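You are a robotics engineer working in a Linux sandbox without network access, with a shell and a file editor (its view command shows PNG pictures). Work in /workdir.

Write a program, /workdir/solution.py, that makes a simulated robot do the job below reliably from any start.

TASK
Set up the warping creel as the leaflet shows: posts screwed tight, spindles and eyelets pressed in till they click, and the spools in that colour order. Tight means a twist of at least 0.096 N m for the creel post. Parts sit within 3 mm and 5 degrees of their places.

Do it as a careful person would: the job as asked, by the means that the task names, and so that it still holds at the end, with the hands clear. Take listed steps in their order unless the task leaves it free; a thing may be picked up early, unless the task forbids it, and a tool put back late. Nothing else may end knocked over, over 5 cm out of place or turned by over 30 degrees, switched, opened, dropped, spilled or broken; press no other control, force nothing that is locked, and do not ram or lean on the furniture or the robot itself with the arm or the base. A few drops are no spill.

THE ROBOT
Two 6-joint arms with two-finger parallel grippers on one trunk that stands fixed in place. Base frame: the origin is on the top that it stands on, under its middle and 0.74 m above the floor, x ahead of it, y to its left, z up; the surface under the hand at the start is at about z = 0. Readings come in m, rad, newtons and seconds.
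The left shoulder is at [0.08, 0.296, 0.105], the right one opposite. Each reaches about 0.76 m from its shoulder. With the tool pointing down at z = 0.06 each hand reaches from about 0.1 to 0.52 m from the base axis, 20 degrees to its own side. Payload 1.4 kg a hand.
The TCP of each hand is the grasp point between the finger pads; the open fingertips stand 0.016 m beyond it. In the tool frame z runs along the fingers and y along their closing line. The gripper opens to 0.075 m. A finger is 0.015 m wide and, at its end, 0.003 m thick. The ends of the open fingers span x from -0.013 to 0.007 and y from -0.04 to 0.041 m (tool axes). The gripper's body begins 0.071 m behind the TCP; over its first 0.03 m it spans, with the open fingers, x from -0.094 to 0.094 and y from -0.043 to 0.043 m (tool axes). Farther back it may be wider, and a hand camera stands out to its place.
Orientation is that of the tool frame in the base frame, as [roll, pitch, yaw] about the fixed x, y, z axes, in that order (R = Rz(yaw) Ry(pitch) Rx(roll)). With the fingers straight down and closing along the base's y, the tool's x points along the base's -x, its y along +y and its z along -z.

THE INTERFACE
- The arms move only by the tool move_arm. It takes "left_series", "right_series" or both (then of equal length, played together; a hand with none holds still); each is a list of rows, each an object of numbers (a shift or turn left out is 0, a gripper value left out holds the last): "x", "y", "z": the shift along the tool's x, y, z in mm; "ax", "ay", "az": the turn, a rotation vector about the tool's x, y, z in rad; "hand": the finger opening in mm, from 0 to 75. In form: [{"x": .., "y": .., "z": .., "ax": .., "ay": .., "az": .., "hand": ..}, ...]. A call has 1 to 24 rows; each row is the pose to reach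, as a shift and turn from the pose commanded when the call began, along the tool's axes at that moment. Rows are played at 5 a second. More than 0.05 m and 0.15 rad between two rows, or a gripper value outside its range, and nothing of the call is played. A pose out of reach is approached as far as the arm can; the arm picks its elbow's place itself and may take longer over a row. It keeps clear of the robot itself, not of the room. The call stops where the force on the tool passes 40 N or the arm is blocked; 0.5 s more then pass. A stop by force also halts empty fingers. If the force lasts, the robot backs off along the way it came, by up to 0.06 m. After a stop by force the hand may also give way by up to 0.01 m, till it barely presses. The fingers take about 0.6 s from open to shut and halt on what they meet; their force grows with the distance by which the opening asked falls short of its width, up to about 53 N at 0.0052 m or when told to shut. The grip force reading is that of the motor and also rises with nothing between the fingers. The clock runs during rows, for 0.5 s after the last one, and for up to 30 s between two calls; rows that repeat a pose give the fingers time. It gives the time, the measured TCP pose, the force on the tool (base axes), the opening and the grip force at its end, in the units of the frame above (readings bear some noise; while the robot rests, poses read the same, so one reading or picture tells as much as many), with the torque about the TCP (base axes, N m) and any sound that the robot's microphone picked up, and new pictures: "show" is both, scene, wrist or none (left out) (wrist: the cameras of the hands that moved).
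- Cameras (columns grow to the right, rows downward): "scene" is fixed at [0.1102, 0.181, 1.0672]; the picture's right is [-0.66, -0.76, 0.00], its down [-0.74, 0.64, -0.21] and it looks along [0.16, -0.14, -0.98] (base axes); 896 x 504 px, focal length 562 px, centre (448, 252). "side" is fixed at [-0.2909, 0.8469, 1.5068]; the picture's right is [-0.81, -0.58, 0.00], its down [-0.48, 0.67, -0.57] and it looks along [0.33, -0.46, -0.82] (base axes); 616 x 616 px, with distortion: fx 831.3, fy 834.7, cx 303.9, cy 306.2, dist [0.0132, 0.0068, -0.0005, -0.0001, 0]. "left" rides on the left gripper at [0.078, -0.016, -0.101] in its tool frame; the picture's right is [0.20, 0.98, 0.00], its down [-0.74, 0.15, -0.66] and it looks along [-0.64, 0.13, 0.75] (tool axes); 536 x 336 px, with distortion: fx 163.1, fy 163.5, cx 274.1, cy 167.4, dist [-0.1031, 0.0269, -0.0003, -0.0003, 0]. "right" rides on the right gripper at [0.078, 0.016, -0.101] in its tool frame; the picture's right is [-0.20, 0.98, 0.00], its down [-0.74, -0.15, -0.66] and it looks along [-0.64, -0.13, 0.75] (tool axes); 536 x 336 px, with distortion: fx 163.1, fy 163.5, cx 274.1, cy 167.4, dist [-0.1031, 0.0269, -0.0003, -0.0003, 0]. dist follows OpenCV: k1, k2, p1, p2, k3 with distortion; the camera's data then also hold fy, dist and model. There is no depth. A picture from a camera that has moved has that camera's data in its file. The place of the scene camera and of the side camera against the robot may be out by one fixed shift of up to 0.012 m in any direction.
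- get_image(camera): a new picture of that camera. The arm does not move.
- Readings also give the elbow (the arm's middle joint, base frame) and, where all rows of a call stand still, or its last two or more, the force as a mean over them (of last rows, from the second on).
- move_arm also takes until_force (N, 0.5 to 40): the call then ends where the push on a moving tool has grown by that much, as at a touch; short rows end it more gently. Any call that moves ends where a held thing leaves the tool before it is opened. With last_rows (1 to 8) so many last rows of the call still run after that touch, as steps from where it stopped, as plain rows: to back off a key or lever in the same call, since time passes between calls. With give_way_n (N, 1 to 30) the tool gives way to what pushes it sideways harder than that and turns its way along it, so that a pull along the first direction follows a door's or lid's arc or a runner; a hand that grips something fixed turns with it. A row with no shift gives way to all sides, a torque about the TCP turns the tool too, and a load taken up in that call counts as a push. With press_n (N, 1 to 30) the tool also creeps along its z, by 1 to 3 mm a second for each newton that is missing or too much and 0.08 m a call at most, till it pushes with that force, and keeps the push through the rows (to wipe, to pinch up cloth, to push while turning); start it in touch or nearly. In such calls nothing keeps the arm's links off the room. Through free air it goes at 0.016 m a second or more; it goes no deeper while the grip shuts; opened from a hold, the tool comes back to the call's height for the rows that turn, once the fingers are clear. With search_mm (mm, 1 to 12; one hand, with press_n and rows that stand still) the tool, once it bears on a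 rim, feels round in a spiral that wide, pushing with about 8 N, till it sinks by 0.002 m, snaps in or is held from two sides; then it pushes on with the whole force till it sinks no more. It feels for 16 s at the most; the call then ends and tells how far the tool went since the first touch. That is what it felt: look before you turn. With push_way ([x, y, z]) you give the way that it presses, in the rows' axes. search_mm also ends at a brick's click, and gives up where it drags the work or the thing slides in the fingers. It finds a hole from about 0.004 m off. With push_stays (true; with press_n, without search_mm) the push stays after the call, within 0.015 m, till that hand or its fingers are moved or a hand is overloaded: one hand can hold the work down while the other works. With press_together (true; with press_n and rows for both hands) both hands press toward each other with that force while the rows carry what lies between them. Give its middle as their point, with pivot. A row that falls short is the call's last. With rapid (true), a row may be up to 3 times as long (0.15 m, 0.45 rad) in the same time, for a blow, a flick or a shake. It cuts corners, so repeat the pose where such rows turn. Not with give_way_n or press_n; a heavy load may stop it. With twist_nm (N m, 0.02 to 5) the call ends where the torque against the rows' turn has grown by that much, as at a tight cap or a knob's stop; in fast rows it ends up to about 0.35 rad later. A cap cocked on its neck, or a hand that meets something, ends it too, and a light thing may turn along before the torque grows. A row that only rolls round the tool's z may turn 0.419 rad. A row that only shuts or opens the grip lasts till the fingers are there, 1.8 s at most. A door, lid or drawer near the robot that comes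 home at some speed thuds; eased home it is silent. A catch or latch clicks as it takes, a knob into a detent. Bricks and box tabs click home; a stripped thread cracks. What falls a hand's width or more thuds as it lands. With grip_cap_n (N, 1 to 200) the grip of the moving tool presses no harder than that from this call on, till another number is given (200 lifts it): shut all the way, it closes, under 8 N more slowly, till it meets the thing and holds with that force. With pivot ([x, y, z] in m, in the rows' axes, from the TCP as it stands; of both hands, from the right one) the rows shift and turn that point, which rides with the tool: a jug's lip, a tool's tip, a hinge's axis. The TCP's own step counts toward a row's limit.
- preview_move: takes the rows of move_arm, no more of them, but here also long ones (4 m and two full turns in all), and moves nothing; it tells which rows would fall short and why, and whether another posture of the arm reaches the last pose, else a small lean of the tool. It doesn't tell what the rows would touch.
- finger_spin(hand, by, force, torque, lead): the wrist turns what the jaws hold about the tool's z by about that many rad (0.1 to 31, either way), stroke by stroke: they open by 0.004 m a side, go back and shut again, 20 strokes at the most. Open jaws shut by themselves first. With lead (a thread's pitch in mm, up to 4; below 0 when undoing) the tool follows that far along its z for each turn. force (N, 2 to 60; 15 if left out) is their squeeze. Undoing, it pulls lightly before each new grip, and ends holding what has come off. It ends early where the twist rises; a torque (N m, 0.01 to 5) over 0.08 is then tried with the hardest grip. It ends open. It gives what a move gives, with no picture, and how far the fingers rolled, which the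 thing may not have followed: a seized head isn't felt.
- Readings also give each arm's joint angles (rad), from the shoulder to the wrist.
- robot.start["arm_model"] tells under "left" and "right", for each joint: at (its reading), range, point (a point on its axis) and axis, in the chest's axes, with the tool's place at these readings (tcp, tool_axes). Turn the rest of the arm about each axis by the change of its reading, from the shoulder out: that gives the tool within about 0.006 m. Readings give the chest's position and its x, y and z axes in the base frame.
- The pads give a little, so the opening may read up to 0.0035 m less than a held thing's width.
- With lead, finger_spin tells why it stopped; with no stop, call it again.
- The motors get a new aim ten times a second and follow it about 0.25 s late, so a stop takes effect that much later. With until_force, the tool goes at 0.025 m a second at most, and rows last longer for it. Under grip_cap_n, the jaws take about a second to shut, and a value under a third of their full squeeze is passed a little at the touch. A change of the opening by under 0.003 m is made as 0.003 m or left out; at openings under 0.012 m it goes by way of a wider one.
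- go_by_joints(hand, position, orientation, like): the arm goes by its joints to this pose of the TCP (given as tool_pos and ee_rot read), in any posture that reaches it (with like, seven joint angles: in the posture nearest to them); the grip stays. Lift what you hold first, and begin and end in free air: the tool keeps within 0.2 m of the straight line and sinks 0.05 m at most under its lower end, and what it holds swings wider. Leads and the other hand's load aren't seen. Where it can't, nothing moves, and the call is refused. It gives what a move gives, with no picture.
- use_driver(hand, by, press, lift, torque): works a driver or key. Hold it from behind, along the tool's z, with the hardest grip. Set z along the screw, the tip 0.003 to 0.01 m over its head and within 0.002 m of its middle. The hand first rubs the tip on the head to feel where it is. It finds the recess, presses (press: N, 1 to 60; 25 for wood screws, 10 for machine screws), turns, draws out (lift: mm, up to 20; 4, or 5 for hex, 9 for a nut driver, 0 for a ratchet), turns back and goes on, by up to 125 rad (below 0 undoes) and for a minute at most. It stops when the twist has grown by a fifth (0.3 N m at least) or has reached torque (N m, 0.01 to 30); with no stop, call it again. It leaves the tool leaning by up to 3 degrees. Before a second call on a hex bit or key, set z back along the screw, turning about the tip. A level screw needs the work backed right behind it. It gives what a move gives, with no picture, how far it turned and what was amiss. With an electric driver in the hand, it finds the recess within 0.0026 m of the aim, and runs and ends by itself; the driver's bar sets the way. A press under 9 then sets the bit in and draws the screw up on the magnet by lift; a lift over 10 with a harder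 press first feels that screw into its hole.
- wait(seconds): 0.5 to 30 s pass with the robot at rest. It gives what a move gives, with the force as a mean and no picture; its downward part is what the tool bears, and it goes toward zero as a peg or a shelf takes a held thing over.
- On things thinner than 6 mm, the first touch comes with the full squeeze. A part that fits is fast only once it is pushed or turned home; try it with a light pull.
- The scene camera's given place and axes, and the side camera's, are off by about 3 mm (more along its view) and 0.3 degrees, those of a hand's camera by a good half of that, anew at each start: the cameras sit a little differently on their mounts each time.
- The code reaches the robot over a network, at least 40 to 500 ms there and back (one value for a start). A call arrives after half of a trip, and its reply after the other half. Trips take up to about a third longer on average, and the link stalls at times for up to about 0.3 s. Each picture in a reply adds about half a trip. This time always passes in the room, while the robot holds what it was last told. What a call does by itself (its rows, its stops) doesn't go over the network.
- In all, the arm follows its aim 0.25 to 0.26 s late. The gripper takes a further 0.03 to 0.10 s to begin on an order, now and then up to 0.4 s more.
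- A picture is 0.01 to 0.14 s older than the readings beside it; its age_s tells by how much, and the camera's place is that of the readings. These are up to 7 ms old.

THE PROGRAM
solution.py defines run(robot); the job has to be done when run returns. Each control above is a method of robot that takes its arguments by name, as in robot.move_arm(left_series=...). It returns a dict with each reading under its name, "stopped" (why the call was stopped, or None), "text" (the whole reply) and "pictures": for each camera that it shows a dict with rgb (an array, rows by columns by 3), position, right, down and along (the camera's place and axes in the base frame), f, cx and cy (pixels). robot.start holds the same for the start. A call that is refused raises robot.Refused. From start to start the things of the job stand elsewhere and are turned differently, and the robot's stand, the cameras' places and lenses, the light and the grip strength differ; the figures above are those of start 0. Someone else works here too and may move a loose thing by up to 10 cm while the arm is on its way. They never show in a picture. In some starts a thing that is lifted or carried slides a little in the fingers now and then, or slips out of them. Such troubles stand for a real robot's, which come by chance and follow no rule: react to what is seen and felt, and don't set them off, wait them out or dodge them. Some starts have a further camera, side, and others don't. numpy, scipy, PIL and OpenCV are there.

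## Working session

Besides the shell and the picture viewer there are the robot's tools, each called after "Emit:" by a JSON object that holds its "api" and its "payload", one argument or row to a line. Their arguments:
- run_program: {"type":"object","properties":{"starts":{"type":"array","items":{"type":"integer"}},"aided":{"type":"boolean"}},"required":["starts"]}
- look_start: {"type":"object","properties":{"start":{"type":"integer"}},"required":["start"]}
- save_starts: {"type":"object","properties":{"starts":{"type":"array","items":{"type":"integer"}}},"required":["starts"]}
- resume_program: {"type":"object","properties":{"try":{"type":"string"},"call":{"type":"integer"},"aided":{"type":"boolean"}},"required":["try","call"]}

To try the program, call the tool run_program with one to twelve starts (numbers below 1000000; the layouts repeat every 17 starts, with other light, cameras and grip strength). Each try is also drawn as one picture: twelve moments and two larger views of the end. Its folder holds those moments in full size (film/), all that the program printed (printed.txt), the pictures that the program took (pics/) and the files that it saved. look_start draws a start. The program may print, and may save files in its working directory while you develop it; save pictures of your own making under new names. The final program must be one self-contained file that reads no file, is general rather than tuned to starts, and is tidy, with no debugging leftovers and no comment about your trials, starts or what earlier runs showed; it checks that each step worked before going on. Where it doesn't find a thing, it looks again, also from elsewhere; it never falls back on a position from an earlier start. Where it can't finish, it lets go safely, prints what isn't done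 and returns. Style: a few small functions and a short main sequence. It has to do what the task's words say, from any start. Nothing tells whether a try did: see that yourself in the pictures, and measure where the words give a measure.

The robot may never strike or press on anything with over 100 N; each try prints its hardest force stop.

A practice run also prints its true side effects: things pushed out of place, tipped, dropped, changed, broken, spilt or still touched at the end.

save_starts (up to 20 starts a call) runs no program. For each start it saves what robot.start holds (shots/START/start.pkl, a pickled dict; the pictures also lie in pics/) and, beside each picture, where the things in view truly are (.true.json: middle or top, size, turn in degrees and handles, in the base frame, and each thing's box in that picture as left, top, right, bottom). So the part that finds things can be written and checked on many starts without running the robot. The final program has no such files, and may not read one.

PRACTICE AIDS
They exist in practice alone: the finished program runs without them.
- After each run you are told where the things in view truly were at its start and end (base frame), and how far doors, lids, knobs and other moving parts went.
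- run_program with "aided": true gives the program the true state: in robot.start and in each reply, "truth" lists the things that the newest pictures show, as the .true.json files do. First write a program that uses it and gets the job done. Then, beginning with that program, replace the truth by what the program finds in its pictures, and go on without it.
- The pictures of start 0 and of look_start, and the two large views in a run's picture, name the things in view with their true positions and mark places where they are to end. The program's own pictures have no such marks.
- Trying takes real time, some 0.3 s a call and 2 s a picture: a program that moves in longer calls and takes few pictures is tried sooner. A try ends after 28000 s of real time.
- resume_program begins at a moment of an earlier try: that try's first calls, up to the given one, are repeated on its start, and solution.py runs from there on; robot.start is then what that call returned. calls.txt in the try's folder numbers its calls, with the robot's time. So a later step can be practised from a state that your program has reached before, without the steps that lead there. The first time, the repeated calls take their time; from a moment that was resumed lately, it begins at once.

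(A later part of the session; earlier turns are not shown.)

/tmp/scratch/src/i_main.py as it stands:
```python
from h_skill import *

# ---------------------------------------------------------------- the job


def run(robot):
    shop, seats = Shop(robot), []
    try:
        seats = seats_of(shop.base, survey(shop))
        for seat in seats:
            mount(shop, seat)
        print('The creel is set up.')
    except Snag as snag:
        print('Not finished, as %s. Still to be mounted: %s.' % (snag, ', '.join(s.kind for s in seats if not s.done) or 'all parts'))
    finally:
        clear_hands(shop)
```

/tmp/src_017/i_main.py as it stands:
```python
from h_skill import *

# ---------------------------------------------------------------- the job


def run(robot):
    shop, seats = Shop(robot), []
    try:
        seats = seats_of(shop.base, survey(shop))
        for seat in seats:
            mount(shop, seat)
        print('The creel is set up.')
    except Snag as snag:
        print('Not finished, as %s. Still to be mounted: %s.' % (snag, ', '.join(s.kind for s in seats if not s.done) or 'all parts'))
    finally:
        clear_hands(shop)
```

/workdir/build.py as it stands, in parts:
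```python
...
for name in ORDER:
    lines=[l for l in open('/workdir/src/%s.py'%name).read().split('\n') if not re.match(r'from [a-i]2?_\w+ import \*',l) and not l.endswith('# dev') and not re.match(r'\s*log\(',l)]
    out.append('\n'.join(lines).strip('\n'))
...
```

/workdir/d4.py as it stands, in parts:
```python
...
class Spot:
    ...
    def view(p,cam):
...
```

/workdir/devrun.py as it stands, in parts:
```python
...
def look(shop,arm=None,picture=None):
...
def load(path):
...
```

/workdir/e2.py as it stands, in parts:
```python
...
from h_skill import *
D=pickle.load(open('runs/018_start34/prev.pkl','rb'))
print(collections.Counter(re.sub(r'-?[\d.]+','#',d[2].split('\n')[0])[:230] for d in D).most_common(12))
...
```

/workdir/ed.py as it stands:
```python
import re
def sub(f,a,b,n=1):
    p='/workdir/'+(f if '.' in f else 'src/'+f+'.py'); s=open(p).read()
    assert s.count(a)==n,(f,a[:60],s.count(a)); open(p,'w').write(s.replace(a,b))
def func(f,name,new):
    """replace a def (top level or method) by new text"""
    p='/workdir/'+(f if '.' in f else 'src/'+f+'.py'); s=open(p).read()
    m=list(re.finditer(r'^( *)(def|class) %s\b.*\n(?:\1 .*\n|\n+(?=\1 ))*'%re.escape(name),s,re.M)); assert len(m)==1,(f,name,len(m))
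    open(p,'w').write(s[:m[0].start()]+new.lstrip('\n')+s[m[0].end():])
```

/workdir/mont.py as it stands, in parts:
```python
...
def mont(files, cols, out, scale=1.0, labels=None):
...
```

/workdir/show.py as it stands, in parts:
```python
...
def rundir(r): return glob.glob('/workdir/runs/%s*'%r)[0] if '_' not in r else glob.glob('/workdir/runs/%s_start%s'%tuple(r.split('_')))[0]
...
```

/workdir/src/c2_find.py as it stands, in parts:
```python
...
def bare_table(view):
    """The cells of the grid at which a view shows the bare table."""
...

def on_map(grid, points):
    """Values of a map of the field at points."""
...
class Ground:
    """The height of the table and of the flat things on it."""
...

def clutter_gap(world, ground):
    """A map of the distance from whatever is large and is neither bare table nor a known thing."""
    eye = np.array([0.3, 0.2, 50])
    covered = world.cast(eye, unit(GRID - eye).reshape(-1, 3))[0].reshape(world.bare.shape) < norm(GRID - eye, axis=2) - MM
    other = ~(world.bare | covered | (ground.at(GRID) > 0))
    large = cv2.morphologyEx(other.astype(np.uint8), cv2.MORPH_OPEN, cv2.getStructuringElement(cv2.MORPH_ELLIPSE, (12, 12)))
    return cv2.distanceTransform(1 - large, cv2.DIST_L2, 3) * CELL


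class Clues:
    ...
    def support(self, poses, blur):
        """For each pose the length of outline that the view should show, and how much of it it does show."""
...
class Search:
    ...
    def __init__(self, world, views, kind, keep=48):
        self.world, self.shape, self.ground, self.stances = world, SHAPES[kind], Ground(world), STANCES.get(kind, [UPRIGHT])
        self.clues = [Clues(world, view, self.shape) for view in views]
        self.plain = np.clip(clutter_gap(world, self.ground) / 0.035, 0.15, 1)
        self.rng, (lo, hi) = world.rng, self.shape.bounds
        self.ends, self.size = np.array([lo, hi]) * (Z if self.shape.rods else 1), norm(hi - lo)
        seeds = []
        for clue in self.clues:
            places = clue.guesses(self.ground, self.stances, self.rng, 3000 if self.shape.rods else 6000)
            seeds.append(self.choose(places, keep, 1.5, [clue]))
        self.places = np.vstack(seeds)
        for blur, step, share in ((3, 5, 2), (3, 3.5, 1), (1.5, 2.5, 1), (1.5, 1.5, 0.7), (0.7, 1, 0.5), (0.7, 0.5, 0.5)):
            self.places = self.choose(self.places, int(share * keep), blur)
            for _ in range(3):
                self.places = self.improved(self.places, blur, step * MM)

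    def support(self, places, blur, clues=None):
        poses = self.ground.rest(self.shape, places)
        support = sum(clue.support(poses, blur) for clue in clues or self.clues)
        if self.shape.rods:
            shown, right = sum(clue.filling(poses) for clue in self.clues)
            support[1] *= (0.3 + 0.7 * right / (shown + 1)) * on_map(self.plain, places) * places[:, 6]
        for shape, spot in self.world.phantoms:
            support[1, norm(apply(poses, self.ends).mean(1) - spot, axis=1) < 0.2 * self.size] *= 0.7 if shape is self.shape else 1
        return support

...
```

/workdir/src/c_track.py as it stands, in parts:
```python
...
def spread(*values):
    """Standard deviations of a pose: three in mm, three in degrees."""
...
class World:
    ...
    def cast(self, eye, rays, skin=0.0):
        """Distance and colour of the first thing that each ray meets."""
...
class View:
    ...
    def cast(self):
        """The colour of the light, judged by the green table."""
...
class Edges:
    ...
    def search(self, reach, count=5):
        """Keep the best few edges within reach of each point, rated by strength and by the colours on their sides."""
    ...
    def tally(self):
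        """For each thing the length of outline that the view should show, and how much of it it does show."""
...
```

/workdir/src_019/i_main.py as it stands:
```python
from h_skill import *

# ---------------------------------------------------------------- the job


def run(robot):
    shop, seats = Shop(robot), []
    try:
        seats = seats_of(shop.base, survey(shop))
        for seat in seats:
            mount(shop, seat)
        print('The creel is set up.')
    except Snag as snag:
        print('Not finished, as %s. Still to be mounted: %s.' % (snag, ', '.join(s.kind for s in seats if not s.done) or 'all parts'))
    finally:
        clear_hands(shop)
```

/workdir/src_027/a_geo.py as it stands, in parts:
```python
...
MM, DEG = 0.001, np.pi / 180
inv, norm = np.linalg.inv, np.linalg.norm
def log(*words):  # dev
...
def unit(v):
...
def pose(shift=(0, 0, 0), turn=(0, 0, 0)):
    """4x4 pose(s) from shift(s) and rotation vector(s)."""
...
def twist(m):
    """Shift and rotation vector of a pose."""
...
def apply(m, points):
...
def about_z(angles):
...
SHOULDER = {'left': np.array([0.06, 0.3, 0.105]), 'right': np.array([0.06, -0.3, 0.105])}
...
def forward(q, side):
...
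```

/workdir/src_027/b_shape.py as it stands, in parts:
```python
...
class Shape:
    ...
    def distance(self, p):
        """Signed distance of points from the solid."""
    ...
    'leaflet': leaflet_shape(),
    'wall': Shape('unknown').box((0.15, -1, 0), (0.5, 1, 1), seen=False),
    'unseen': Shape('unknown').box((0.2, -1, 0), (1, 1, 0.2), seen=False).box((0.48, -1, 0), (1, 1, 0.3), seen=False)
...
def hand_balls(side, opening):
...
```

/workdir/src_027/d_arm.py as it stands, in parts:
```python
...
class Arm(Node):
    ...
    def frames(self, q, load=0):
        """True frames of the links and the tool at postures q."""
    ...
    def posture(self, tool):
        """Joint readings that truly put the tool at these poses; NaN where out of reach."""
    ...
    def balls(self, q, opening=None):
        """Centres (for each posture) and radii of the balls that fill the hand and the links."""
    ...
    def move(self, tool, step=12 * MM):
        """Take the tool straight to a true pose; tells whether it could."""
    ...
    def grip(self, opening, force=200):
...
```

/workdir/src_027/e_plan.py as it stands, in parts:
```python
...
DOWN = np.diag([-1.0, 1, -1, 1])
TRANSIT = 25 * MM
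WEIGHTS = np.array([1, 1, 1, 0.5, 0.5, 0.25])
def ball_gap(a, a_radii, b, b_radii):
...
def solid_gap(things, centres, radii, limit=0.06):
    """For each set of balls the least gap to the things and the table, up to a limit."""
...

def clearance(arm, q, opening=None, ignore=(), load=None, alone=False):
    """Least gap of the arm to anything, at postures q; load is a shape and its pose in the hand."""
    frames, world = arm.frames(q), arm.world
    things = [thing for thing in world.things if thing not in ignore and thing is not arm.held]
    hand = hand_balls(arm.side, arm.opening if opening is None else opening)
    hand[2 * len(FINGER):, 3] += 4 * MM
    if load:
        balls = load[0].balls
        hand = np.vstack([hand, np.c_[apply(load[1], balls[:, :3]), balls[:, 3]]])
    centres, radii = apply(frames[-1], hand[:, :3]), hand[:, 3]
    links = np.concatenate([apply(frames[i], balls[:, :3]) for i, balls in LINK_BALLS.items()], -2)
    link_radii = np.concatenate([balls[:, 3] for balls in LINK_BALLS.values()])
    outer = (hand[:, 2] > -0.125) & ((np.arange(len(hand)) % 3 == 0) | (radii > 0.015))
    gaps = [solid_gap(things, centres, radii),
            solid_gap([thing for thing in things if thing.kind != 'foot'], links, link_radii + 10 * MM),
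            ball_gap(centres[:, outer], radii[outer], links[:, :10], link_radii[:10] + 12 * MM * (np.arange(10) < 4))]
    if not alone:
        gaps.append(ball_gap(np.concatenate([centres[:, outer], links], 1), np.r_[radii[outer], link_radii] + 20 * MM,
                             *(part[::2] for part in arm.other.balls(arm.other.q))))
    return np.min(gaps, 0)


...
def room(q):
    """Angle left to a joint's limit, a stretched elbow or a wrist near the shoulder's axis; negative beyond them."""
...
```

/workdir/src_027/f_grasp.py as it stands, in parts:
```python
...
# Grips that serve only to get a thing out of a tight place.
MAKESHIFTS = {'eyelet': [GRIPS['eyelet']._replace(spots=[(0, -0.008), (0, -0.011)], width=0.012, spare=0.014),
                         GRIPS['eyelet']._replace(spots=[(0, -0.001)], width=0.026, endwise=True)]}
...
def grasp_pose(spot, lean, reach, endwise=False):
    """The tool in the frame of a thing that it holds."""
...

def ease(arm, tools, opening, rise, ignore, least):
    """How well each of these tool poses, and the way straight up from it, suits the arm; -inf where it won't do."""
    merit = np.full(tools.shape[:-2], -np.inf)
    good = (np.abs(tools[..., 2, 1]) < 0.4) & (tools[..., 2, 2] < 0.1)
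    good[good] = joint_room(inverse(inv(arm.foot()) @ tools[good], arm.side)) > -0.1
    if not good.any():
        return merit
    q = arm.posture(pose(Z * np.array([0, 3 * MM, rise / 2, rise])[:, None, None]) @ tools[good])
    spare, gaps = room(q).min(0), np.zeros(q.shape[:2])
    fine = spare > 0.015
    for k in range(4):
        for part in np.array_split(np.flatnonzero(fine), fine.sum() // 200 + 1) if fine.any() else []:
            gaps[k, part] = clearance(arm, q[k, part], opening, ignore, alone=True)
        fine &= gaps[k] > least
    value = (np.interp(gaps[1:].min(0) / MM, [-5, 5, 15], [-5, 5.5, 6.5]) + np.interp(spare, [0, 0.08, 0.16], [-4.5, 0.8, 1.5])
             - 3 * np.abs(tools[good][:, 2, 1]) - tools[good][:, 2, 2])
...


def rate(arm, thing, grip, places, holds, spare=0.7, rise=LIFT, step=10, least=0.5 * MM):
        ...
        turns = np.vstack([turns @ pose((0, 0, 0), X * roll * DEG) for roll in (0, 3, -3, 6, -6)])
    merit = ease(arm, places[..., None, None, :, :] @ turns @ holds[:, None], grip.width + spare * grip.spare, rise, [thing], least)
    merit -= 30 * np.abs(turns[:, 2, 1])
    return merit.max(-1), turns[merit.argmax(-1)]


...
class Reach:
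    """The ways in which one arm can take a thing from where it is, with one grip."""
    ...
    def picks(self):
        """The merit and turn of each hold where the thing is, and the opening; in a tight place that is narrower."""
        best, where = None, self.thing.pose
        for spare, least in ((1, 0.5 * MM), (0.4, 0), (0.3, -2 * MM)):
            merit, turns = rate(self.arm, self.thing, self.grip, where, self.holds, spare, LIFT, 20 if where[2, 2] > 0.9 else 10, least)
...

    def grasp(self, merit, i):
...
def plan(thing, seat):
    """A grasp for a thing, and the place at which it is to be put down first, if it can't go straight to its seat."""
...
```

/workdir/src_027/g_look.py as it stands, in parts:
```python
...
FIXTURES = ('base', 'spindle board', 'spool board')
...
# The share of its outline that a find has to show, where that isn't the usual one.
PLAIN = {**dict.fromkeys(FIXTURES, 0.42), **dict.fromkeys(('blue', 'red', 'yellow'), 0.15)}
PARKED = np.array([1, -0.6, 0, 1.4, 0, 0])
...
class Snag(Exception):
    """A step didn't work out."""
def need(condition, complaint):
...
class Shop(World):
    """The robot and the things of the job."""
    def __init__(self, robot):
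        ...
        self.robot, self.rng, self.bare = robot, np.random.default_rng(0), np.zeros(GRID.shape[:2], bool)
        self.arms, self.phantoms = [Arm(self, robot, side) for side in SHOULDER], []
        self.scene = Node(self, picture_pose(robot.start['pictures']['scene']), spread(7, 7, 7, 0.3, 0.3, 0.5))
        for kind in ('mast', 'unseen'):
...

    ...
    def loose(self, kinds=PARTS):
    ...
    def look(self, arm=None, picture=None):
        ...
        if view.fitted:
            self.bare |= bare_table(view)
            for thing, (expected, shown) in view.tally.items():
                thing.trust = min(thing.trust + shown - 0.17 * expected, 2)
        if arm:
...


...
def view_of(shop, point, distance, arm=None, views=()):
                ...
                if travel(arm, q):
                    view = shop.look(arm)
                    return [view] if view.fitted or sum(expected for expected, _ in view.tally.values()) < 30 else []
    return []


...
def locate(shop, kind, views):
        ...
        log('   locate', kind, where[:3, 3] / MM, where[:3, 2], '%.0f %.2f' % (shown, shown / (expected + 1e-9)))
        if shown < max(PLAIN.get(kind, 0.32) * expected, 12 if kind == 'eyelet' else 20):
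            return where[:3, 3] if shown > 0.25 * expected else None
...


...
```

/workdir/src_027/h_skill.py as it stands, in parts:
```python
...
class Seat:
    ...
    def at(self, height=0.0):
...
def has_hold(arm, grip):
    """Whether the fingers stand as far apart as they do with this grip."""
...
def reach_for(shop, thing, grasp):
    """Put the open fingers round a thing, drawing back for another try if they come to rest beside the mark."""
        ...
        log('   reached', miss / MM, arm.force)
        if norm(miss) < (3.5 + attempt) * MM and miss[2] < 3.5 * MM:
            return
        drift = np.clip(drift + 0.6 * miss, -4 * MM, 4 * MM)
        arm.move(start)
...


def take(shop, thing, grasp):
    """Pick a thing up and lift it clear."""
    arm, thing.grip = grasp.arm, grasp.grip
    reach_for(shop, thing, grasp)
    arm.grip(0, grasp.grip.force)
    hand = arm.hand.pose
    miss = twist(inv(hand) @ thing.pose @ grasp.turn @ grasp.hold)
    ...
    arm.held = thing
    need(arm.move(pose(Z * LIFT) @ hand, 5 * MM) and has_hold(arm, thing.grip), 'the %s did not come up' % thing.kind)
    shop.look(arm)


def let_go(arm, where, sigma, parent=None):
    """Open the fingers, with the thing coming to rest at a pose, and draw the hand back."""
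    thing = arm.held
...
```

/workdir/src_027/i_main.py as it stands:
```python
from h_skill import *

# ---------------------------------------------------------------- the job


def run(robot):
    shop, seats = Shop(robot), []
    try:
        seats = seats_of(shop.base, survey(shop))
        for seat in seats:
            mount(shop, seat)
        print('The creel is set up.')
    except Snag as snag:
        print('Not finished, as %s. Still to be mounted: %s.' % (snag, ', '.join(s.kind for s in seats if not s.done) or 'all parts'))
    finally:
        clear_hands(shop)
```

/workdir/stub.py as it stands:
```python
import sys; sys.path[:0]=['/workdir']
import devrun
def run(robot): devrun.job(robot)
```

```bash
cd /workdir; export OMP_NUM_THREADS=1; python - <<'EOF'
from ed import *
# makeshifts for spindles, and whichever width the fingers find
sub('f_grasp',"""MAKESHIFTS = {'eyelet':""","""MAKESHIFTS = {'spindle': [GRIPS['spindle']._replace(spots=[(0, 0.012)]),
                          GRIPS['spindle']._replace(spots=[(0, 0.0025)], width=0.028, spare=0.012)],
              'eyelet':""")
sub('h_skill',"""    arm, thing.grip = grasp.arm, grasp.grip
    reach_for(shop, thing, grasp)
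    arm.grip(0, grasp.grip.force)
""","""    arm, before = grasp.arm, reach_for(shop, thing, grasp)
    arm.grip(0, grasp.grip.force)
    grips = [grasp.grip] + [GRIPS[thing.kind], *MAKESHIFTS.get(thing.kind, [])] * (grasp.grip is not GRIPS[thing.kind])
    thing.grip = next((grip for grip in grips if has_hold(arm, grip)), grasp.grip)
""")
sub('h_skill',"""'the %s did not come up' % thing.kind)
    shop.look(arm)
""","""'the %s did not come up' % thing.kind)
    if disturbed(before, shop.look(arm)):
        arm.move(hand, 5 * MM)
        let_go(arm, thing.pose, spread(3, 3, 2, 3, 3, 3))
        raise Snag('the tray came up with the ' + thing.kind)
""")
sub('h_skill',"""def take(shop""","""def disturbed(before, after):
    \"\"\"Whether a fixture that one view showed clearly is no longer at its place in the next.\"\"\"
    tallies = [np.c_[tally, after.tally[thing]] for thing, tally in before.tally.items() if thing.kind in FIXTURES]
    return any(expected.min() > 25 and 0.45 * (shown / expected)[0] > max((shown / expected)[1], 0.18) for expected, shown in tallies)


def take(shop""")
sub('h_skill',"""drawing back for another try if they come to rest beside the mark.\"\"\"""","""drawing back while they come to rest beside the mark; gives the last view.\"\"\"""")
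sub('h_skill',"""        shop.look(arm)
        need(min(other.trust""","""        view = shop.look(arm)
        need(min(other.trust""")
sub('h_skill',"""miss[2] < 3.5 * MM:
            return
""","""miss[2] < 3.5 * MM:
            return view
""")
# shut fingers must not pinch anything else
sub('f_grasp',"""def ease(arm, tools, opening, rise, ignore, least):
    \"\"\"How well each of these tool poses, and the way straight up from it, suits the arm; -inf where it won't do.\"\"\"""",
"""def ease(arm, tools, shut, opening, rise, ignore, least):
    \"\"\"How well each tool pose, with the fingers shut and open, and the way up from it suit the arm; -inf where it won't do.\"\"\"""")
sub('f_grasp',"""    q = arm.posture(pose(Z * np.array([0, 3 * MM, rise / 2, rise])[:, None, None]) @ tools[good])""",
"""    q = arm.posture(pose(Z * np.array([0, 0, 3 * MM, rise / 2, rise])[:, None, None]) @ tools[good])""")
sub('f_grasp',"""    for k in range(4):
        for part in""","""    for k in range(5):
        for part in""")
sub('f_grasp',"clearance(arm, q[k, part], opening, ignore, alone=True)","clearance(arm, q[k, part], shut if k == 1 else opening, ignore, alone=True)")
sub('f_grasp',"np.interp(gaps[1:].min(0) / MM,","np.interp(np.minimum(gaps[1] + 3 * MM, gaps[2:].min(0)) / MM,")
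sub('f_grasp',"""    merit = ease(arm, places[..., None, None, :, :] @ turns @ holds[:, None], grip.width + spare * grip.spare, rise, [thing], least)
""","""    tools = places[..., None, None, :, :] @ turns @ holds[:, None]
    merit = ease(arm, tools, grip.width, grip.width + spare * grip.spare, rise, [thing], least)
""")
# clutter
func('c2_find','clutter_gap','''
def barred(world):
    """The cells of the grid that the robot or the wall stands on."""
    return np.any([thing.shape.distance(apply(inv(thing.pose), GRID + 0.02 * Z)) < 0
                   for thing in world.things if thing.kind in ('foot', 'mast', 'wall')], 0)


def clutter_gap(world, ground):
    """A map of the signed distance from whatever is large and is neither bare table nor a known thing."""
    eye = np.array([0.3, 0.2, 50])
    covered = world.cast(eye, unit(GRID - eye).reshape(-1, 3))[0].reshape(world.bare.shape) < norm(GRID - eye, axis=2) - MM
    other = ~(world.bare | covered | barred(world) | (ground.at(GRID) > 0))
    large = cv2.morphologyEx(other.astype(np.uint8), cv2.MORPH_OPEN, cv2.getStructuringElement(cv2.MORPH_ELLIPSE, (12, 12)))
    return (cv2.distanceTransform(1 - large, cv2.DIST_L2, 3) - cv2.distanceTransform(large, cv2.DIST_L2, 3)) * CELL
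''')
sub('c2_find',"0.035, 0.15, 1)\n","0.035, 0.15, 1) * ~barred(world)\n")
sub('c2_find',"""* on_map(self.plain, places) * places[:, 6]
""","""* on_map(self.plain, places) * places[:, 6]
            support[1, (poses[:, 2, 2] > 0.8) & (poses[:, 2, 3] < 0.02)] *= 0.4 if self.ends[0, 2] < 0 else 1
""")
sub('g_look',"PLAIN = {**dict.fromkeys(FIXTURES, 0.42),","PLAIN = {**dict.fromkeys(FIXTURES, 0.42), 'eyelet': 0.36,")
sub('g_look',"12 if kind == 'eyelet' else 20","11 if kind == 'eyelet' else 20")
sub('b_shape',".box((0.15, -1, 0), (0.5, 1, 1)",".box((0.11, -1, 0), (0.5, 1, 1)")
sub('e_plan',"""def clearance(arm""","""def heap_gap(world, centres, radii):
    \"\"\"For each set of balls the least gap to the clutter on the table, taken as heaps with steep sides.\"\"\"
    height = centres[..., 2]
    return (np.maximum(height - HEAP, (height + 2 * on_map(world.clutter, centres)) / np.sqrt(5)) - radii).min(-1)


def clearance(arm""")
sub('e_plan',"TRANSIT = 25 * MM","TRANSIT, HEAP = 25 * MM, 0.07")
sub('e_plan',"    gaps = [solid_gap(things, centres, radii),\n","    gaps = [solid_gap(things, centres, radii), heap_gap(world, centres, radii),\n")
sub('g_look',"""        self.arms, self.phantoms = [Arm(self, robot, side) for side in SHOULDER], []
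""","""        self.arms, self.phantoms, self.clutter = [Arm(self, robot, side) for side in SHOULDER], [], np.ones(self.bare.shape)
""")
sub('g_look',"""            self.bare |= bare_table(view)
""","""            self.bare |= bare_table(view)
            self.clutter = clutter_gap(self, Ground(self))
""")
EOF
cat > /workdir/t9.py <<'EOF'
from st import *
from devrun import Rec
import a_geo; a_geo.log.out=print
import time
s,seats=pickle.load(open(rundir('027_68')+'/ckx.pkl','rb'))
for t in s.nodes:
    if t.kind: t.shape=SHAPES[t.kind]
t=time.time(); s.clutter=clutter_gap(s,Ground(s)); print(time.time()-t)
for a in s.arms: a.shunned.clear()
th=s.loose(['spindle'])[0]; seat=[x for x in seats if not x.done][0]
for g in [GRIPS['spindle']]+MAKESHIFTS['spindle']:
    for a in s.arms:
        r=Reach(a,th,g); i=r.picks[0].argmax(); print(a.side,g.spots,r.picks[0].max(),r.picks[2],twist(r.holds[i])/spread(*[1]*6))
g,rest=plan(th,seat); print(g and (g.merit,g.grip,rest))
ims=[]
for run in '027_60 027_61 027_62 027_63 027_64 027_65 027_66 027_67 027_68 027_69'.split():
    s,seats=pickle.load(open(rundir(run)+'/cks.pkl','rb'))
    for t in s.nodes:
        if t.kind: t.shape=SHAPES[t.kind]
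    c=clutter_gap(s,Ground(s)); im=np.dstack([barred(s)*255,s.bare*120+(Ground(s).at(GRID)>0)*200,np.clip(-c*2/.07,0,1)*255]).clip(0,255).astype(np.uint8)
    ims.append(np.ascontiguousarray(im.transpose(1,0,2)[::-1,::-1]))
mont(ims,4,'/workdir/v/m.png')
EOF
cd /tmp/scratch; PYTHONPATH=/workdir:$PYTHONPATH python /workdir/t9.py
```

```text
0.13643383979797363
left [(0, 0.035), (0, 0.02), (0, 0.05), (0, 0.07)] -inf 0.028 [-2.8  0.  26.9  0.  40.   0. ]
right [(0, 0.035), (0, 0.02), (0, 0.05), (0, 0.07)] -inf 0.028 [-2.8  0.  26.9  0.  40.   0. ]
left [(0, 0.012)] -inf 0.028 [-2.8  0.   3.9  0.  40.   0. ]
right [(0, 0.012)] -inf 0.028 [-2.8  0.   3.9  0.  40.   0. ]
left [(0, 0.0025)] -inf 0.04 [-2.8  0.  -5.6  0.  40.   0. ]
right [(0, 0.0025)] -inf 0.04 [-2.8  0.  -5.6  0.  40.   0. ]
None
```

View /workdir/v/m.png

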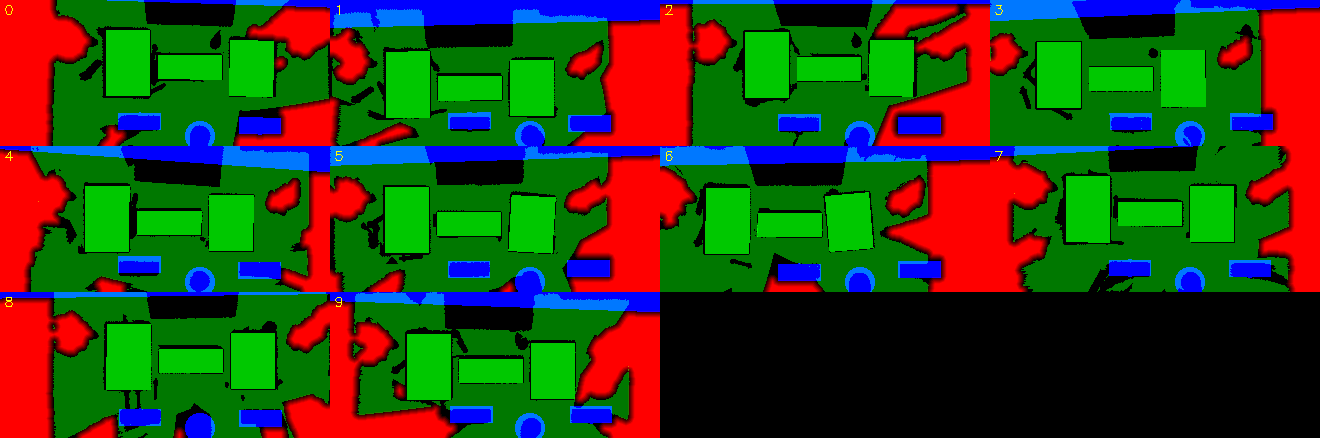

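```bash
cd /tmp/scratch; export OMP_NUM_THREADS=1; cat > /workdir/t9.py <<'EOF'
from st import *
from devrun import Rec
s,seats=pickle.load(open(rundir('027_68')+'/ckx.pkl','rb'))
for t in s.nodes:
    if t.kind: t.shape=SHAPES[t.kind]
s.clutter=clutter_gap(s,Ground(s))
th=s.loose(['spindle'])[0]
def parts(arm,q,op):
    fr=arm.frames(q[None]); hand=hand_balls(arm.side,op); hand[2*len(FINGER):,3]+=.004; c=apply(fr[-1],hand[:,:3]); r=hand[:,3]
    links = np.concatenate([apply(fr[i], balls[:, :3]) for i, balls in LINK_BALLS.items()], -2); lr = np.concatenate([balls[:, 3] for balls in LINK_BALLS.values()])
    outer = (hand[:, 2] > -0.125) & ((np.arange(len(hand)) % 3 == 0) | (r > 0.015)); up=np.array([0,0,1.])
    def g(t): d=t.shape.distance(apply(inv(t.pose),c[0]))-r; return '%s %.0f@%d'%(t.kind[:9],d.min()/MM,d.argmin()) if d.min()<.004 else ''
    return ' '.join(filter(None,[g(t) for t in s.things if t is not th]))+' self %.0f'%(ball_gap(c[:,outer],r[outer],links[:,:10],lr[:10]+.012*(np.arange(10)<4))[0]/MM)+' links %.0f'%(solid_gap([t for t in s.things if t.kind!='foot'],links,lr+.01)[0]/MM)
print(len(FINGER),len(PALM))
for arm in s.arms:
  for z,op in ((0.012,.017),(.0025,.032),(-.01,.014)):
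    for lean in range(-140,141,5):
        hold=grasp_pose((0,z),lean*DEG,.0115); tools=th.pose@about_z(np.arange(0,360,10)*DEG)@hold
        ok=(np.abs(tools[:,2,1])<.4)&(tools[:,2,2]<.1); q=arm.posture(tools); r=room(q); ok&=r>-.1
        if ok.any():
            q=q[ok]; g=clearance(arm,q,op,[th],alone=True); k=g.argmax()
            if g[k]>-.007: print(arm.side,z,lean,'room %.2f'%r[ok][k],q[k].round(1),'|',parts(arm,q[k],op),'| up',parts(arm,arm.posture(pose(.025*Z)@tools[ok][k]),op))
EOF
PYTHONPATH=/workdir:$PYTHONPATH python /workdir/t9.py
```

```text
50 46
left 0.012 110 room 0.41 [-0.2 -0.1  0.8  1.1 -0.3 -0.3] | foot -2@146 spindle b 2@78 self 1 links 10 | up foot -2@146 self -8 links 10
left 0.012 115 room 0.37 [-0.2  0.   0.8  1.2 -0.3 -0.3] | spindle b -1@78 self 1 links 9 | up  self -5 links 9
left 0.012 120 room 0.33 [-0.1  0.1  0.7  1.2 -0.3 -0.3] | spindle b -4@78 self 3 links 10 | up  self -2 links 12
left 0.012 125 room 0.29 [-0.1  0.2  0.7  1.2 -0.3 -0.3] | spindle b -6@82 self 6 links 13 | up  self 3 links 14
left 0.0025 105 room 0.41 [ 0.3 -0.1  0.8  1.1  0.2  0.4] | foot -2@146 spindle b -2@5 self -4 links 60 | up foot -2@146 self -11 links 60
left 0.0025 110 room 0.41 [-0.2 -0.   0.8  1.1 -0.3 -0.3] | spindle b -3@55 self 4 links 6 | up  self -4 links 6
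left 0.0025 115 room 0.37 [-0.2  0.1  0.7  1.2 -0.3 -0.3] | spindle b -4@78 self 5 links 8 | up  self -0 links 8
left 0.0025 120 room 0.34 [-0.   0.1  0.7  1.2 -0.2 -0.1] | spindle b -4@74 self -5 links 36 | up  self -6 links 40
left 0.0025 125 room 0.29 [ 0.   0.2  0.6  1.2 -0.1  0. ] | spindle b -5@24 self -6 links 54 | up  self -4 links 60
left 0.0025 130 room 0.24 [ 0.   0.3  0.6  1.3 -0.1  0. ] | spindle b -6@28 self -1 links 39 | up  self 2 links 60
left -0.01 100 room 0.45 [ 0.4 -0.1  0.8  1.1  0.3  0.4] | foot -3@146 spindle b -2@20 self 1 links 60 | up foot -2@146 self -7 links 60
left -0.01 105 room 0.45 [-0.2 -0.1  0.8  1.1 -0.3 -0.3] | spindle b -4@70 self 9 links 3 | up  self 0 links 5
left -0.01 110 room 0.43 [-0.1 -0.   0.7  1.1 -0.2 -0.1] | spindle b -3@70 self -2 links 36 | up  self -7 links 37
left -0.01 115 room 0.38 [-0.1  0.1  0.7  1.2 -0.2 -0.1] | spindle b -5@70 self -0 links 37 | up  self -3 links 38
left -0.01 120 room 0.33 [ 0.   0.2  0.6  1.2 -0.1  0. ] | spindle b -5@20 self -2 links 60 | up  self -1 links 60
left -0.01 125 room 0.27 [ 0.   0.2  0.6  1.3 -0.1  0. ] | spindle b -7@20 self 2 links 56 | up  self 5 links 60
```

```bash
cd /workdir; cat > solution.py <<'EOF'
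import sys; sys.path[:0]=['/workdir','/workdir/src']
from h_skill import *
np.set_printoptions(precision=2,suppress=True,linewidth=170)
def run(robot):
    s=Shop(robot); arm=s.arms[0]; rng=np.random.default_rng(1); out=[]
    q=rng.uniform([-.3,-.4,.5,.8,-.5,-1.],[.3,.4,1.1,1.45,.5,1.],(4000,6))
    fr=arm.frames(q); hand=hand_balls('left',.03); hand[2*len(FINGER):,3]+=.004; c=apply(fr[-1],hand[:,:3]); r=hand[:,3]
    links = np.concatenate([apply(fr[i], balls[:, :3]) for i, balls in LINK_BALLS.items()], -2); lr = np.concatenate([balls[:, 3] for balls in LINK_BALLS.values()])
    outer = (hand[:, 2] > -0.125) & ((np.arange(len(hand)) % 3 == 0) | (r > 0.015))
    g=ball_gap(c[:,outer],r[outer],links[:,:10],lr[:10]+.012*(np.arange(10)<4)); f=solid_gap([arm.plinth],c,r); low=(c[...,2]-r).min(1)
    arm.grip(.03)
    for i in np.flatnonzero((np.minimum(g,f)<.008)&(np.minimum(g,f)>-.04)&(low>0.002))[:150]:
        m=forward(q[i],'left'); rows=[]
        for p in (pose([.08,0,0.02])@m,m):
            st=twist(inv(arm.aim)@p)*np.repeat([1000,1],3); rows.append(dict(zip(('x','y','z','ax','ay','az'),st.tolist())))
        try: t=robot.preview_move(left_series=rows)['text']
        except Exception as e: t='REFUSED '+str(e)
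        out.append((g[i]/MM,f[i]/MM,q[i],t.replace('\n',' ')))
    import pickle; pickle.dump(out,open('prev.pkl','wb'))
EOF
```

```text
(no output)
```

Emit:
{"api": "run_program", "payload": {
  "starts": [68],
  "aided": true
}}

```text
start 68: the program ran to its end; ended at 41 s after 151 calls; force stops 0; side effects: none; picture: runs/028_start68/film.png
truly, at the start (base frame, m): warp spool middle [0.43, -0.31, 0.044], turned 59.0 degrees; warp spool middle [0.343, -0.199, 0.044], turned 158.0 degrees; warp spool middle [0.435, -0.202, 0.044], turned -52.0 degrees; warp spool middle [0.293, -0.294, 0.044], turned -45.0 degrees; guide rail middle [0.357, 0.426, 0.018], turned 0.0 degrees; creel spindle middle [0.152, 0.308, 0.011], turned 86.0 degrees; creel spindle middle [0.508, 0.374, 0.019], turned -67.0 degrees; creel spindle middle [0.198, 0.225, 0.011], turned -96.0 degrees; creel spindle middle [0.148, 0.362, 0.011], turned 86.0 degrees; creel post middle [0.402, 0.29, 0.104], turned -90.0 degrees; creel post middle [0.402, 0.36, 0.104], turned -90.0 degrees; guide eyelet middle [0.217, -0.13, 0.01], turned 179.0 degrees; guide eyelet middle [0.306, -0.354, 0.018], turned 89.0 degrees; guide eyelet middle [0.229, -0.366, 0.022], turned 147.0 degrees; guide eyelet middle [0.153, -0.209, 0.009], turned 77.0 degrees; spool board middle [0.337, -0.26, 0.013], turned -90.0 degrees
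truly, at the end (base frame, m): warp spool middle [0.43, -0.31, 0.044], turned 59.0 degrees; warp spool middle [0.343, -0.199, 0.044], turned 158.0 degrees; warp spool middle [0.435, -0.202, 0.044], turned -52.0 degrees; warp spool middle [0.293, -0.294, 0.044], turned -45.0 degrees; guide rail middle [0.357, 0.426, 0.018], turned 0.0 degrees; creel spindle middle [0.152, 0.308, 0.011], turned 86.0 degrees; creel spindle middle [0.508, 0.374, 0.019], turned -67.0 degrees; creel spindle middle [0.198, 0.225, 0.011], turned -96.0 degrees; creel spindle middle [0.148, 0.362, 0.011], turned 86.0 degrees; creel post middle [0.402, 0.29, 0.104], turned -90.0 degrees; creel post middle [0.402, 0.36, 0.104], turned -90.0 degrees; guide eyelet middle [0.217, -0.13, 0.01], turned 179.0 degrees; guide eyelet middle [0.306, -0.354, 0.018], turned 89.0 degrees; guide eyelet middle [0.229, -0.366, 0.022], turned 147.0 degrees; guide eyelet middle [0.153, -0.209, 0.009], turned 77.0 degrees; spool board middle [0.337, -0.26, 0.013], turned -90.0 degrees
```

```bash
cd /workdir; python - <<'EOF'
import pickle,re
O=pickle.load(open('runs/028_start68/prev.pkl','rb'))
import collections
print(collections.Counter(re.sub(r'[-\d.]+','#',o[3])[:200] for o in O))
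for lo in range(-40,20,4):
    S=[o for o in O if lo<=o[0]<lo+4 and o[1]>0]; print(lo,len(S),sum('short' in o[3] and 'itself' in o[3] or 'clear' in o[3] for o in S))
EOF
```

```text
Counter({'every row is in reach': 76, "left hand would fall short: row # (row #: the arm would meet the robot's body; short by # m and # rad; no clear posture reaches the last pose from here; it does with the tool turned by [#, #, #] rad a": 29, "left hand would fall short: row # (row #: the arm would meet the robot's body; short by # m and # rad; no clear posture reaches the last pose from here)": 24, 'left hand would fall short: row #, # (row #: joint # at its end (# is at the shoulder); short by # m and # rad; no clear posture reaches the last pose from here)': 12, 'left hand would fall short: row # (row #: joint # at its end (# is at the shoulder); short by # m and # rad; another posture of the arm reaches the last pose)': 6, 'left hand would fall short: row #, # (row #: joint # at its end (# is at the shoulder); short by # m and # rad; another posture of the arm reaches the last pose)': 2, 'left hand would fall short: row #, # (row #: joint # at its end (# is at the shoulder); short by # m and # rad; no clear posture reaches the last pose from here; it does with the tool turned by [#, #,': 1})
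-40 0 0
-36 0 0
-32 1 1
-28 3 1
-24 2 0
-20 5 0
-16 4 0
-12 7 0
-8 4 0
-4 9 1
0 3 0
4 6 0
8 6 0
12 5 0
16 2 1
```

```bash
cd /workdir; python - <<'EOF'
import pickle,re,numpy as np
O=pickle.load(open('runs/028_start68/prev.pkl','rb'))
for o in sorted(O,key=lambda o:o[1]):
    if 'joint' in o[3]: continue
    m=re.search(r'short by ([\d.]+)',o[3]); print('%d/%d%s'%(o[0],o[1],'=X%d'%(1000*float(m[1])) if m else ''),end='  ')
EOF
```

```text
0/-37=X46  3/-35=X44  -31/-34=X37  -19/-30=X62  -23/-30=X84  -23/-29=X70  -7/-29=X55  -30/-27=X36  -10/-26=X39  -21/-26=X22  -12/-25=X38  -2/-24=X64  -9/-24=X22  -19/-24=X22  -16/-23=X14  7/-23=X22  9/-23=X64  -31/-22=X21  -3/-20=X18  9/-18=X34  0/-18=X20  -4/-17=X31  7/-17=X37  -29/-17=X15  15/-17=X27  -10/-16=X17  -23/-15=X19  -17/-14=X13  -19/-13=X12  -24/-12=X13  -1/-11=X40  -6/-11=X5  -8/-10  -3/-9  12/-9=X6  -14/-8=X12  -18/-8  -30/-7=X26  -30/-7=X9  -31/-6=X4  2/-6=X15  -21/-6=X5  19/-6=X4  -4/-5  6/-5  -28/-3=X8  -29/-3=X14  -31/-2=X27  -33/-2=X28  7/-2  -33/-1=X6  5/-1=X15  8/-1  17/-1=X21  23/0  -27/0=X4  11/0=X6  33/0  17/0=X28  -3/0=X4  10/0  27/1  -25/1  -17/1  -14/1  38/2  4/2  28/2  5/2  2/2  -3/2  23/3  25/3  -15/3  -26/3  54/3  23/3  28/3  53/3  53/3  23/4  12/4  13/4  30/4  32/4  54/4  -11/4  8/5  22/5  -18/6  9/6  19/6  14/6  -21/6  26/6  39/6  13/6  9/6  8/6  42/6  9/7  -3/7  30/7  -10/9  -31/10=X18  -16/11  -19/13  -11/14  -7/14  -7/15  5/15  -20/18  -11/19  5/19  -8/20  -12/21  0/22  5/25  -11/29  -24/30=X4  -16/31  -6/32  -11/33  -2/34  -12/35  2/35  -3/35  -6/47  0/48  
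```

```bash
cd /workdir; export OMP_NUM_THREADS=1; cp stub.py solution.py; python - <<'EOF'
from ed import *
sub('e_plan',"links[:, :10], link_radii[:10] + 12 * MM * (np.arange(10) < 4))]","links[:, :10], link_radii[:10])]")
EOF
cat > /workdir/t9.py <<'EOF'
from st import *
from devrun import Rec
import a_geo; a_geo.log.out=print
import time
s,seats=pickle.load(open(rundir('027_68')+'/ckx.pkl','rb'))
for t in s.nodes:
    if t.kind: t.shape=SHAPES[t.kind]
s.clutter=clutter_gap(s,Ground(s))
for a in s.arms: a.shunned.clear()
th=s.loose(['spindle'])[0]; seat=[x for x in seats if not x.done][0]
for g in [GRIPS['spindle']]+MAKESHIFTS['spindle']:
    for a in s.arms:
        r=Reach(a,th,g); i=r.picks[0].argmax(); print(a.side,g.spots,r.picks[0].max(),r.picks[2],twist(r.holds[i])/spread(*[1]*6))
t=time.time(); g,rest=plan(th,seat); print(g and (g.merit,g.grip,rest),time.time()-t)
EOF
cd /tmp/scratch; PYTHONPATH=/workdir:$PYTHONPATH python /workdir/t9.py; cat /workdir/d12.py
```

```text
left [(0, 0.035), (0, 0.02), (0, 0.05), (0, 0.07)] 0.06543136257777205 0.0184 [ 11.7   0.   17.9   0.  -65.    0. ]
right [(0, 0.035), (0, 0.02), (0, 0.05), (0, 0.07)] -inf 0.028 [-2.8  0.  26.9  0.  40.   0. ]
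left [(0, 0.012)] -1.0860957176153032 0.0168 [ 11.7   0.    9.9   0.  -65.    0. ]
right [(0, 0.012)] -inf 0.028 [-2.8  0.   3.9  0.  40.   0. ]
left [(0, 0.0025)] -inf 0.04 [-2.8  0.  -5.6  0.  40.   0. ]
right [(0, 0.0025)] -inf 0.04 [-2.8  0.  -5.6  0.  40.   0. ]
(np.float64(5.1006145712169655), Grip(spots=[(0, 0.035), (0, 0.02), (0, 0.05), (0, 0.07)], reaches=(0.008, 0.0115), width=0.012, spare=0.016, force=50, entry=0.017, release=0.003, tilt=1.663298777150596, endwise=False), array([[ 0.1, -0.4, -0.9,  0.1],
       [-0. , -0.9,  0.4,  0.5],
       [-1. ,  0. , -0.1,  0. ],
       [ 0. ,  0. ,  0. ,  1. ]])) 2.616816282272339
"""offline: detect with recorded views, then plan the whole job"""
import sys,pickle,time; sys.path[:0]=['/workdir','/workdir/src']
from h_skill import *
import g_look,dev
np.set_printoptions(precision=2,suppress=True,linewidth=170)
def shop_of(n):
    import os
    f='data/shop%d.pkl'%n
    class R: start=dev.load(n)
    if os.path.exists(f):
        s=pickle.load(open(f,'rb'))
        for t in s.nodes:
            if t.kind: t.shape=SHAPES[t.kind]
        for a in s.arms: a.clicks=0; a.shunned=[]
        return s
    w,T,V=pickle.load(open('data/w%d.pkl'%n,'rb')); s=Shop(R)
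    for k in FIXTURES: s[k].place(T[k].local,np.zeros(6))
    for a,b in zip(s.arms,[x for x in w.nodes if isinstance(x,Arm)]): a.error=b.error; a.q=PARKED*np.r_[np.sign(SHOULDER[a.side][1]),np.ones(5)]; a.shift(0); a.robot=None
    s.bare=np.any([bare_table(v) for v in V],0); find_front(s,V); lg=g_look.log; g_look.log=lambda*a:0
    for k in('leaflet','rail','post',*COLOURS,'spindle','eyelet'): locate(s,k,V)
    g_look.log=lg
    sheet=s['leaflet'].pose; s['wall'].place(frame(sheet[:3,3],sheet[:3,0],Z),np.zeros(6)); s['unseen'].known=False
    g_look.view_of=lambda*a,**k:[]
    try: read_leaflet(s,V[:8])
    except Snag: pass
    s.robot=None; pickle.dump(s,open(f,'wb')); return s
def desc(g): 
    p=apply(g.hold,[PAD,0,.008])*1000
    return ('' if not g.grip or g.grip in GRIPS.values() else 'END ' if g.grip.endwise else 'SHANK ')+'%s m%.1f x%.0f h%.0f l%.0f o%.0f'%(g.arm.side[0],g.merit,p[0],p[2],np.degrees(np.arctan2(-g.hold[0,2],-g.hold[2,2])),g.opening*1000)
if __name__=='__main__':
  KINDS=sys.argv.pop(1).split(',')
  for n in map(int,sys.argv[1:]):
    s=shop_of(n); B=s.base.pose; out=[]; print('layout',n,B[:2,3],[k for k in PARTS if s.missing(k)]); t0=time.time()
    for seat in seats_of(s.base,('blue','white','red','yellow')):
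        kind=seat.kind; L=s.loose([kind]); o=kind[:2]+':'
        if not L: t=s.missing(kind)[0]; o+=' -'
        elif kind in KINDS:
          t=min(L,key=covered)
          for hop in range(3):
            g,rest=plan(t,seat)
            if g is None: o+=' NONE'; break
            o+=' '+desc(g)
            if rest is None:
                if kind=='rail': o+=' roll %.0f'%(rate_at_seat(g.arm,t,seat,g.hold[None])[1][0][2,1]/DEG)
                break
            o+=' >'; t.place(rest,np.zeros(6))
        else: t=L[0]
        t.place(seat.at(),np.zeros(6),seat.on.part); seat.part=t
        if kind=='post': a,h=turning_hold(t); o+=' %s %d %s'%(a.side[0],len(stroke(a,t,h)),desc(Grasp(0,a,0,h,0,0)))
        if kind in('spindle','eyelet'):
            P=sorted((p for a in s.arms for p in push_poses(a,apply(t.pose,Z*t.shape.bounds[1,2]))),key=lambda p:p[0])
            o+=' P %s l%.0f c%.0f'%(P[0][1].side[0],np.arccos(-P[0][2][2,2])/DEG,(P[0][0]-.1*P[0][2][2,2])/DEG) if P else ' NOPUSH'
        if kind in KINDS: out.append(o)
    print('   '+' | '.join(out),'%.0fs'%(time.time()-t0),flush=True)
```

```bash
cd /workdir; export OMP_NUM_THREADS=1; python - <<'EOF'
from ed import *
sub('f_grasp',"(0.3, -2 * MM)):","(0.3, -MM * np.clip(self.thing.tries, 2, 5))):")
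sub('d12.py',"""        for a in s.arms: a.clicks=0; a.shunned=[]
""","""        for a in s.arms: a.clicks=0; a.shunned=[]; a.plinth=[n for n in s.nodes if n.kind=='foot'][a.side=='right']
        for t in s.nodes: t.__dict__.setdefault('tries',0)
        s.phantoms=[]; s.clutter=clutter_gap(s,Ground(s))
""")
sub('d12.py',"'' if not g.grip or g.grip in GRIPS.values() else 'END ' if g.grip.endwise else 'SHANK ')+'%s m%.1f x%.0f h%.0f l%.0f o%.0f'%(g.arm.side[0],g.merit,p[0],p[2],np.degrees(np.arctan2(-g.hold[0,2],-g.hold[2,2])),g.opening*1000)","'' if not g.grip or g.grip in GRIPS.values() else 'END ' if g.grip.endwise else 'SHANK ')+'%s%.0f o%.0f'%(g.arm.side[0],g.merit,g.opening*1000)")
sub('d12.py',"if kind in('spindle','eyelet'):","if 0:")
EOF
(python d12.py spindle,rail,eyelet 0 1 2 4 5 6 7 8 > /tmp/scratch/a.txt 2>&1 & python d12.py spindle,rail,eyelet 9 10 11 12 13 14 15 16 > /tmp/scratch/b.txt 2>&1; wait); cat /tmp/scratch/a.txt /tmp/scratch/b.txt | cut -c1-330
```

```text
layout 0 [0.34 0.05] ['eyelet', 'eyelet', 'eyelet', 'eyelet']
   sp: l12 o28 | sp: l8 o28 > l15 o28 | sp: l11 o28 > l15 o28 | sp: l12 o28 > l15 o28 | ra: l14 o44 roll 0 | ey: r14 o31 | ey: END l7 o38 > l14 o31 | ey: r11 o31 | ey: - 15s
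layout 1 [0.29 0.2 ] ['eyelet', 'eyelet', 'eyelet', 'eyelet']
   sp: l15 o28 | sp: l14 o28 | sp: l14 o28 | sp: l14 o28 | ra: l13 o44 roll 0 | ey: SHANK r1 o16 > r14 o31 | ey: l14 o31 | ey: l14 o31 | ey: - 10s
layout 2 [0.34 0.15] ['eyelet', 'eyelet', 'eyelet', 'eyelet']
   sp: l14 o28 | sp: l15 o28 | sp: l13 o28 | sp: l12 o28 > l15 o28 | ra: l12 o44 roll 0 | ey: END r7 o38 > r14 o31 | ey: r12 o31 | ey: - | ey: - 15s
layout 4 [0.29 0.15] []
   sp: l14 o28 | sp: l17 o28 | sp: l12 o28 > l15 o28 | sp: l3 o17 > l15 o28 | ra: l13 o44 roll 0 | ey: r14 o31 | ey: r15 o31 | ey: r14 o31 | ey: r9 o24 17s
layout 5 [0.34 0.3 ] ['yellow']
   sp: l10 o28 > l15 o28 | sp: l13 o28 | sp: l14 o28 | sp: l11 o28 | ra: l9 o44 roll -3 | ey: END l5 o38 > l14 o31 | ey: END l1 o30 > l14 o31 | ey: l14 o31 | ey: l14 o31 17s
layout 6 [0.34 0.35] ['red', 'eyelet', 'eyelet', 'eyelet', 'eyelet']
   sp: l10 o28 > l15 o28 | sp: l12 o28 | sp: l10 o28 > l15 o28 | sp: l11 o28 > l15 o28 | ra: l12 o44 roll 0 | ey: SHANK l8 o26 > l14 o31 | ey: l14 o31 | ey: - | ey: - 15s
layout 7 [0.29 0.2 ] ['spindle', 'spindle', 'spindle', 'spindle', 'eyelet', 'eyelet', 'eyelet', 'eyelet']
   sp: l11 o28 | sp: l8 o17 | sp: l14 o28 | sp: - | ra: l12 o44 roll 0 | ey: SHANK r7 o26 > r14 o31 | ey: r14 o31 | ey: r13 o31 | ey: - 11s
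layout 8 [0.34 0.05] ['yellow', 'eyelet', 'eyelet', 'eyelet', 'eyelet']
   sp: r15 o28 | sp: l10 o18 | sp: l12 o28 > l15 o28 | sp: l16 o28 | ra: l12 o44 roll 3 | ey: r14 o31 | ey: r14 o31 | ey: r13 o31 | ey: - 12s
layout 9 [0.34 0.05] ['yellow', 'eyelet', 'eyelet', 'eyelet', 'eyelet']
   sp: r14 o28 | sp: l15 o28 | sp: l10 o18 | sp: l10 o28 > l15 o28 | ra: l14 o44 roll 0 | ey: r8 o23 | ey: r14 o31 | ey: r13 o31 | ey: - 15s
layout 10 [0.24 0.3 ] ['eyelet', 'eyelet', 'eyelet', 'eyelet']
   sp: l15 o28 | sp: l11 o28 > l15 o28 | sp: l14 o28 | sp: l10 o28 > l14 o28 | ra: l11 o44 roll 0 | ey: l14 o31 | ey: SHANK r4 o18 > r14 o31 | ey: r14 o31 | ey: - 12s
layout 11 [0.34 0.15] []
   sp: l13 o28 | sp: l13 o28 | sp: l12 o28 | sp: l9 o28 | ra: l13 o44 roll 0 | ey: END l8 o38 > r14 o31 | ey: l14 o31 | ey: r14 o31 | ey: END l8 o38 > l14 o31 19s
layout 12 [0.29 0.35] ['eyelet', 'eyelet', 'eyelet', 'eyelet']
   sp: l15 o28 | sp: l15 o28 | sp: l11 o28 | sp: l13 o28 | ra: l12 o44 roll 0 | ey: SHANK l8 o26 > l14 o31 | ey: l14 o31 | ey: l14 o31 | ey: - 10s
Traceback (most recent call last):
  File "/workdir/d12.py", line 35, in <module>
    s=shop_of(n); B=s.base.pose; out=[]; print('layout',n,B[:2,3],[k for k in PARTS if s.missing(k)]); t0=time.time()
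  File "/workdir/d12.py", line 18, in shop_of
    w,T,V=pickle.load(open('data/w%d.pkl'%n,'rb')); s=Shop(R)
                      ~~~~^^^^^^^^^^^^^^^^^^^^^^^
FileNotFoundError: [Errno 2] No such file or directory: 'data/w13.pkl'
```

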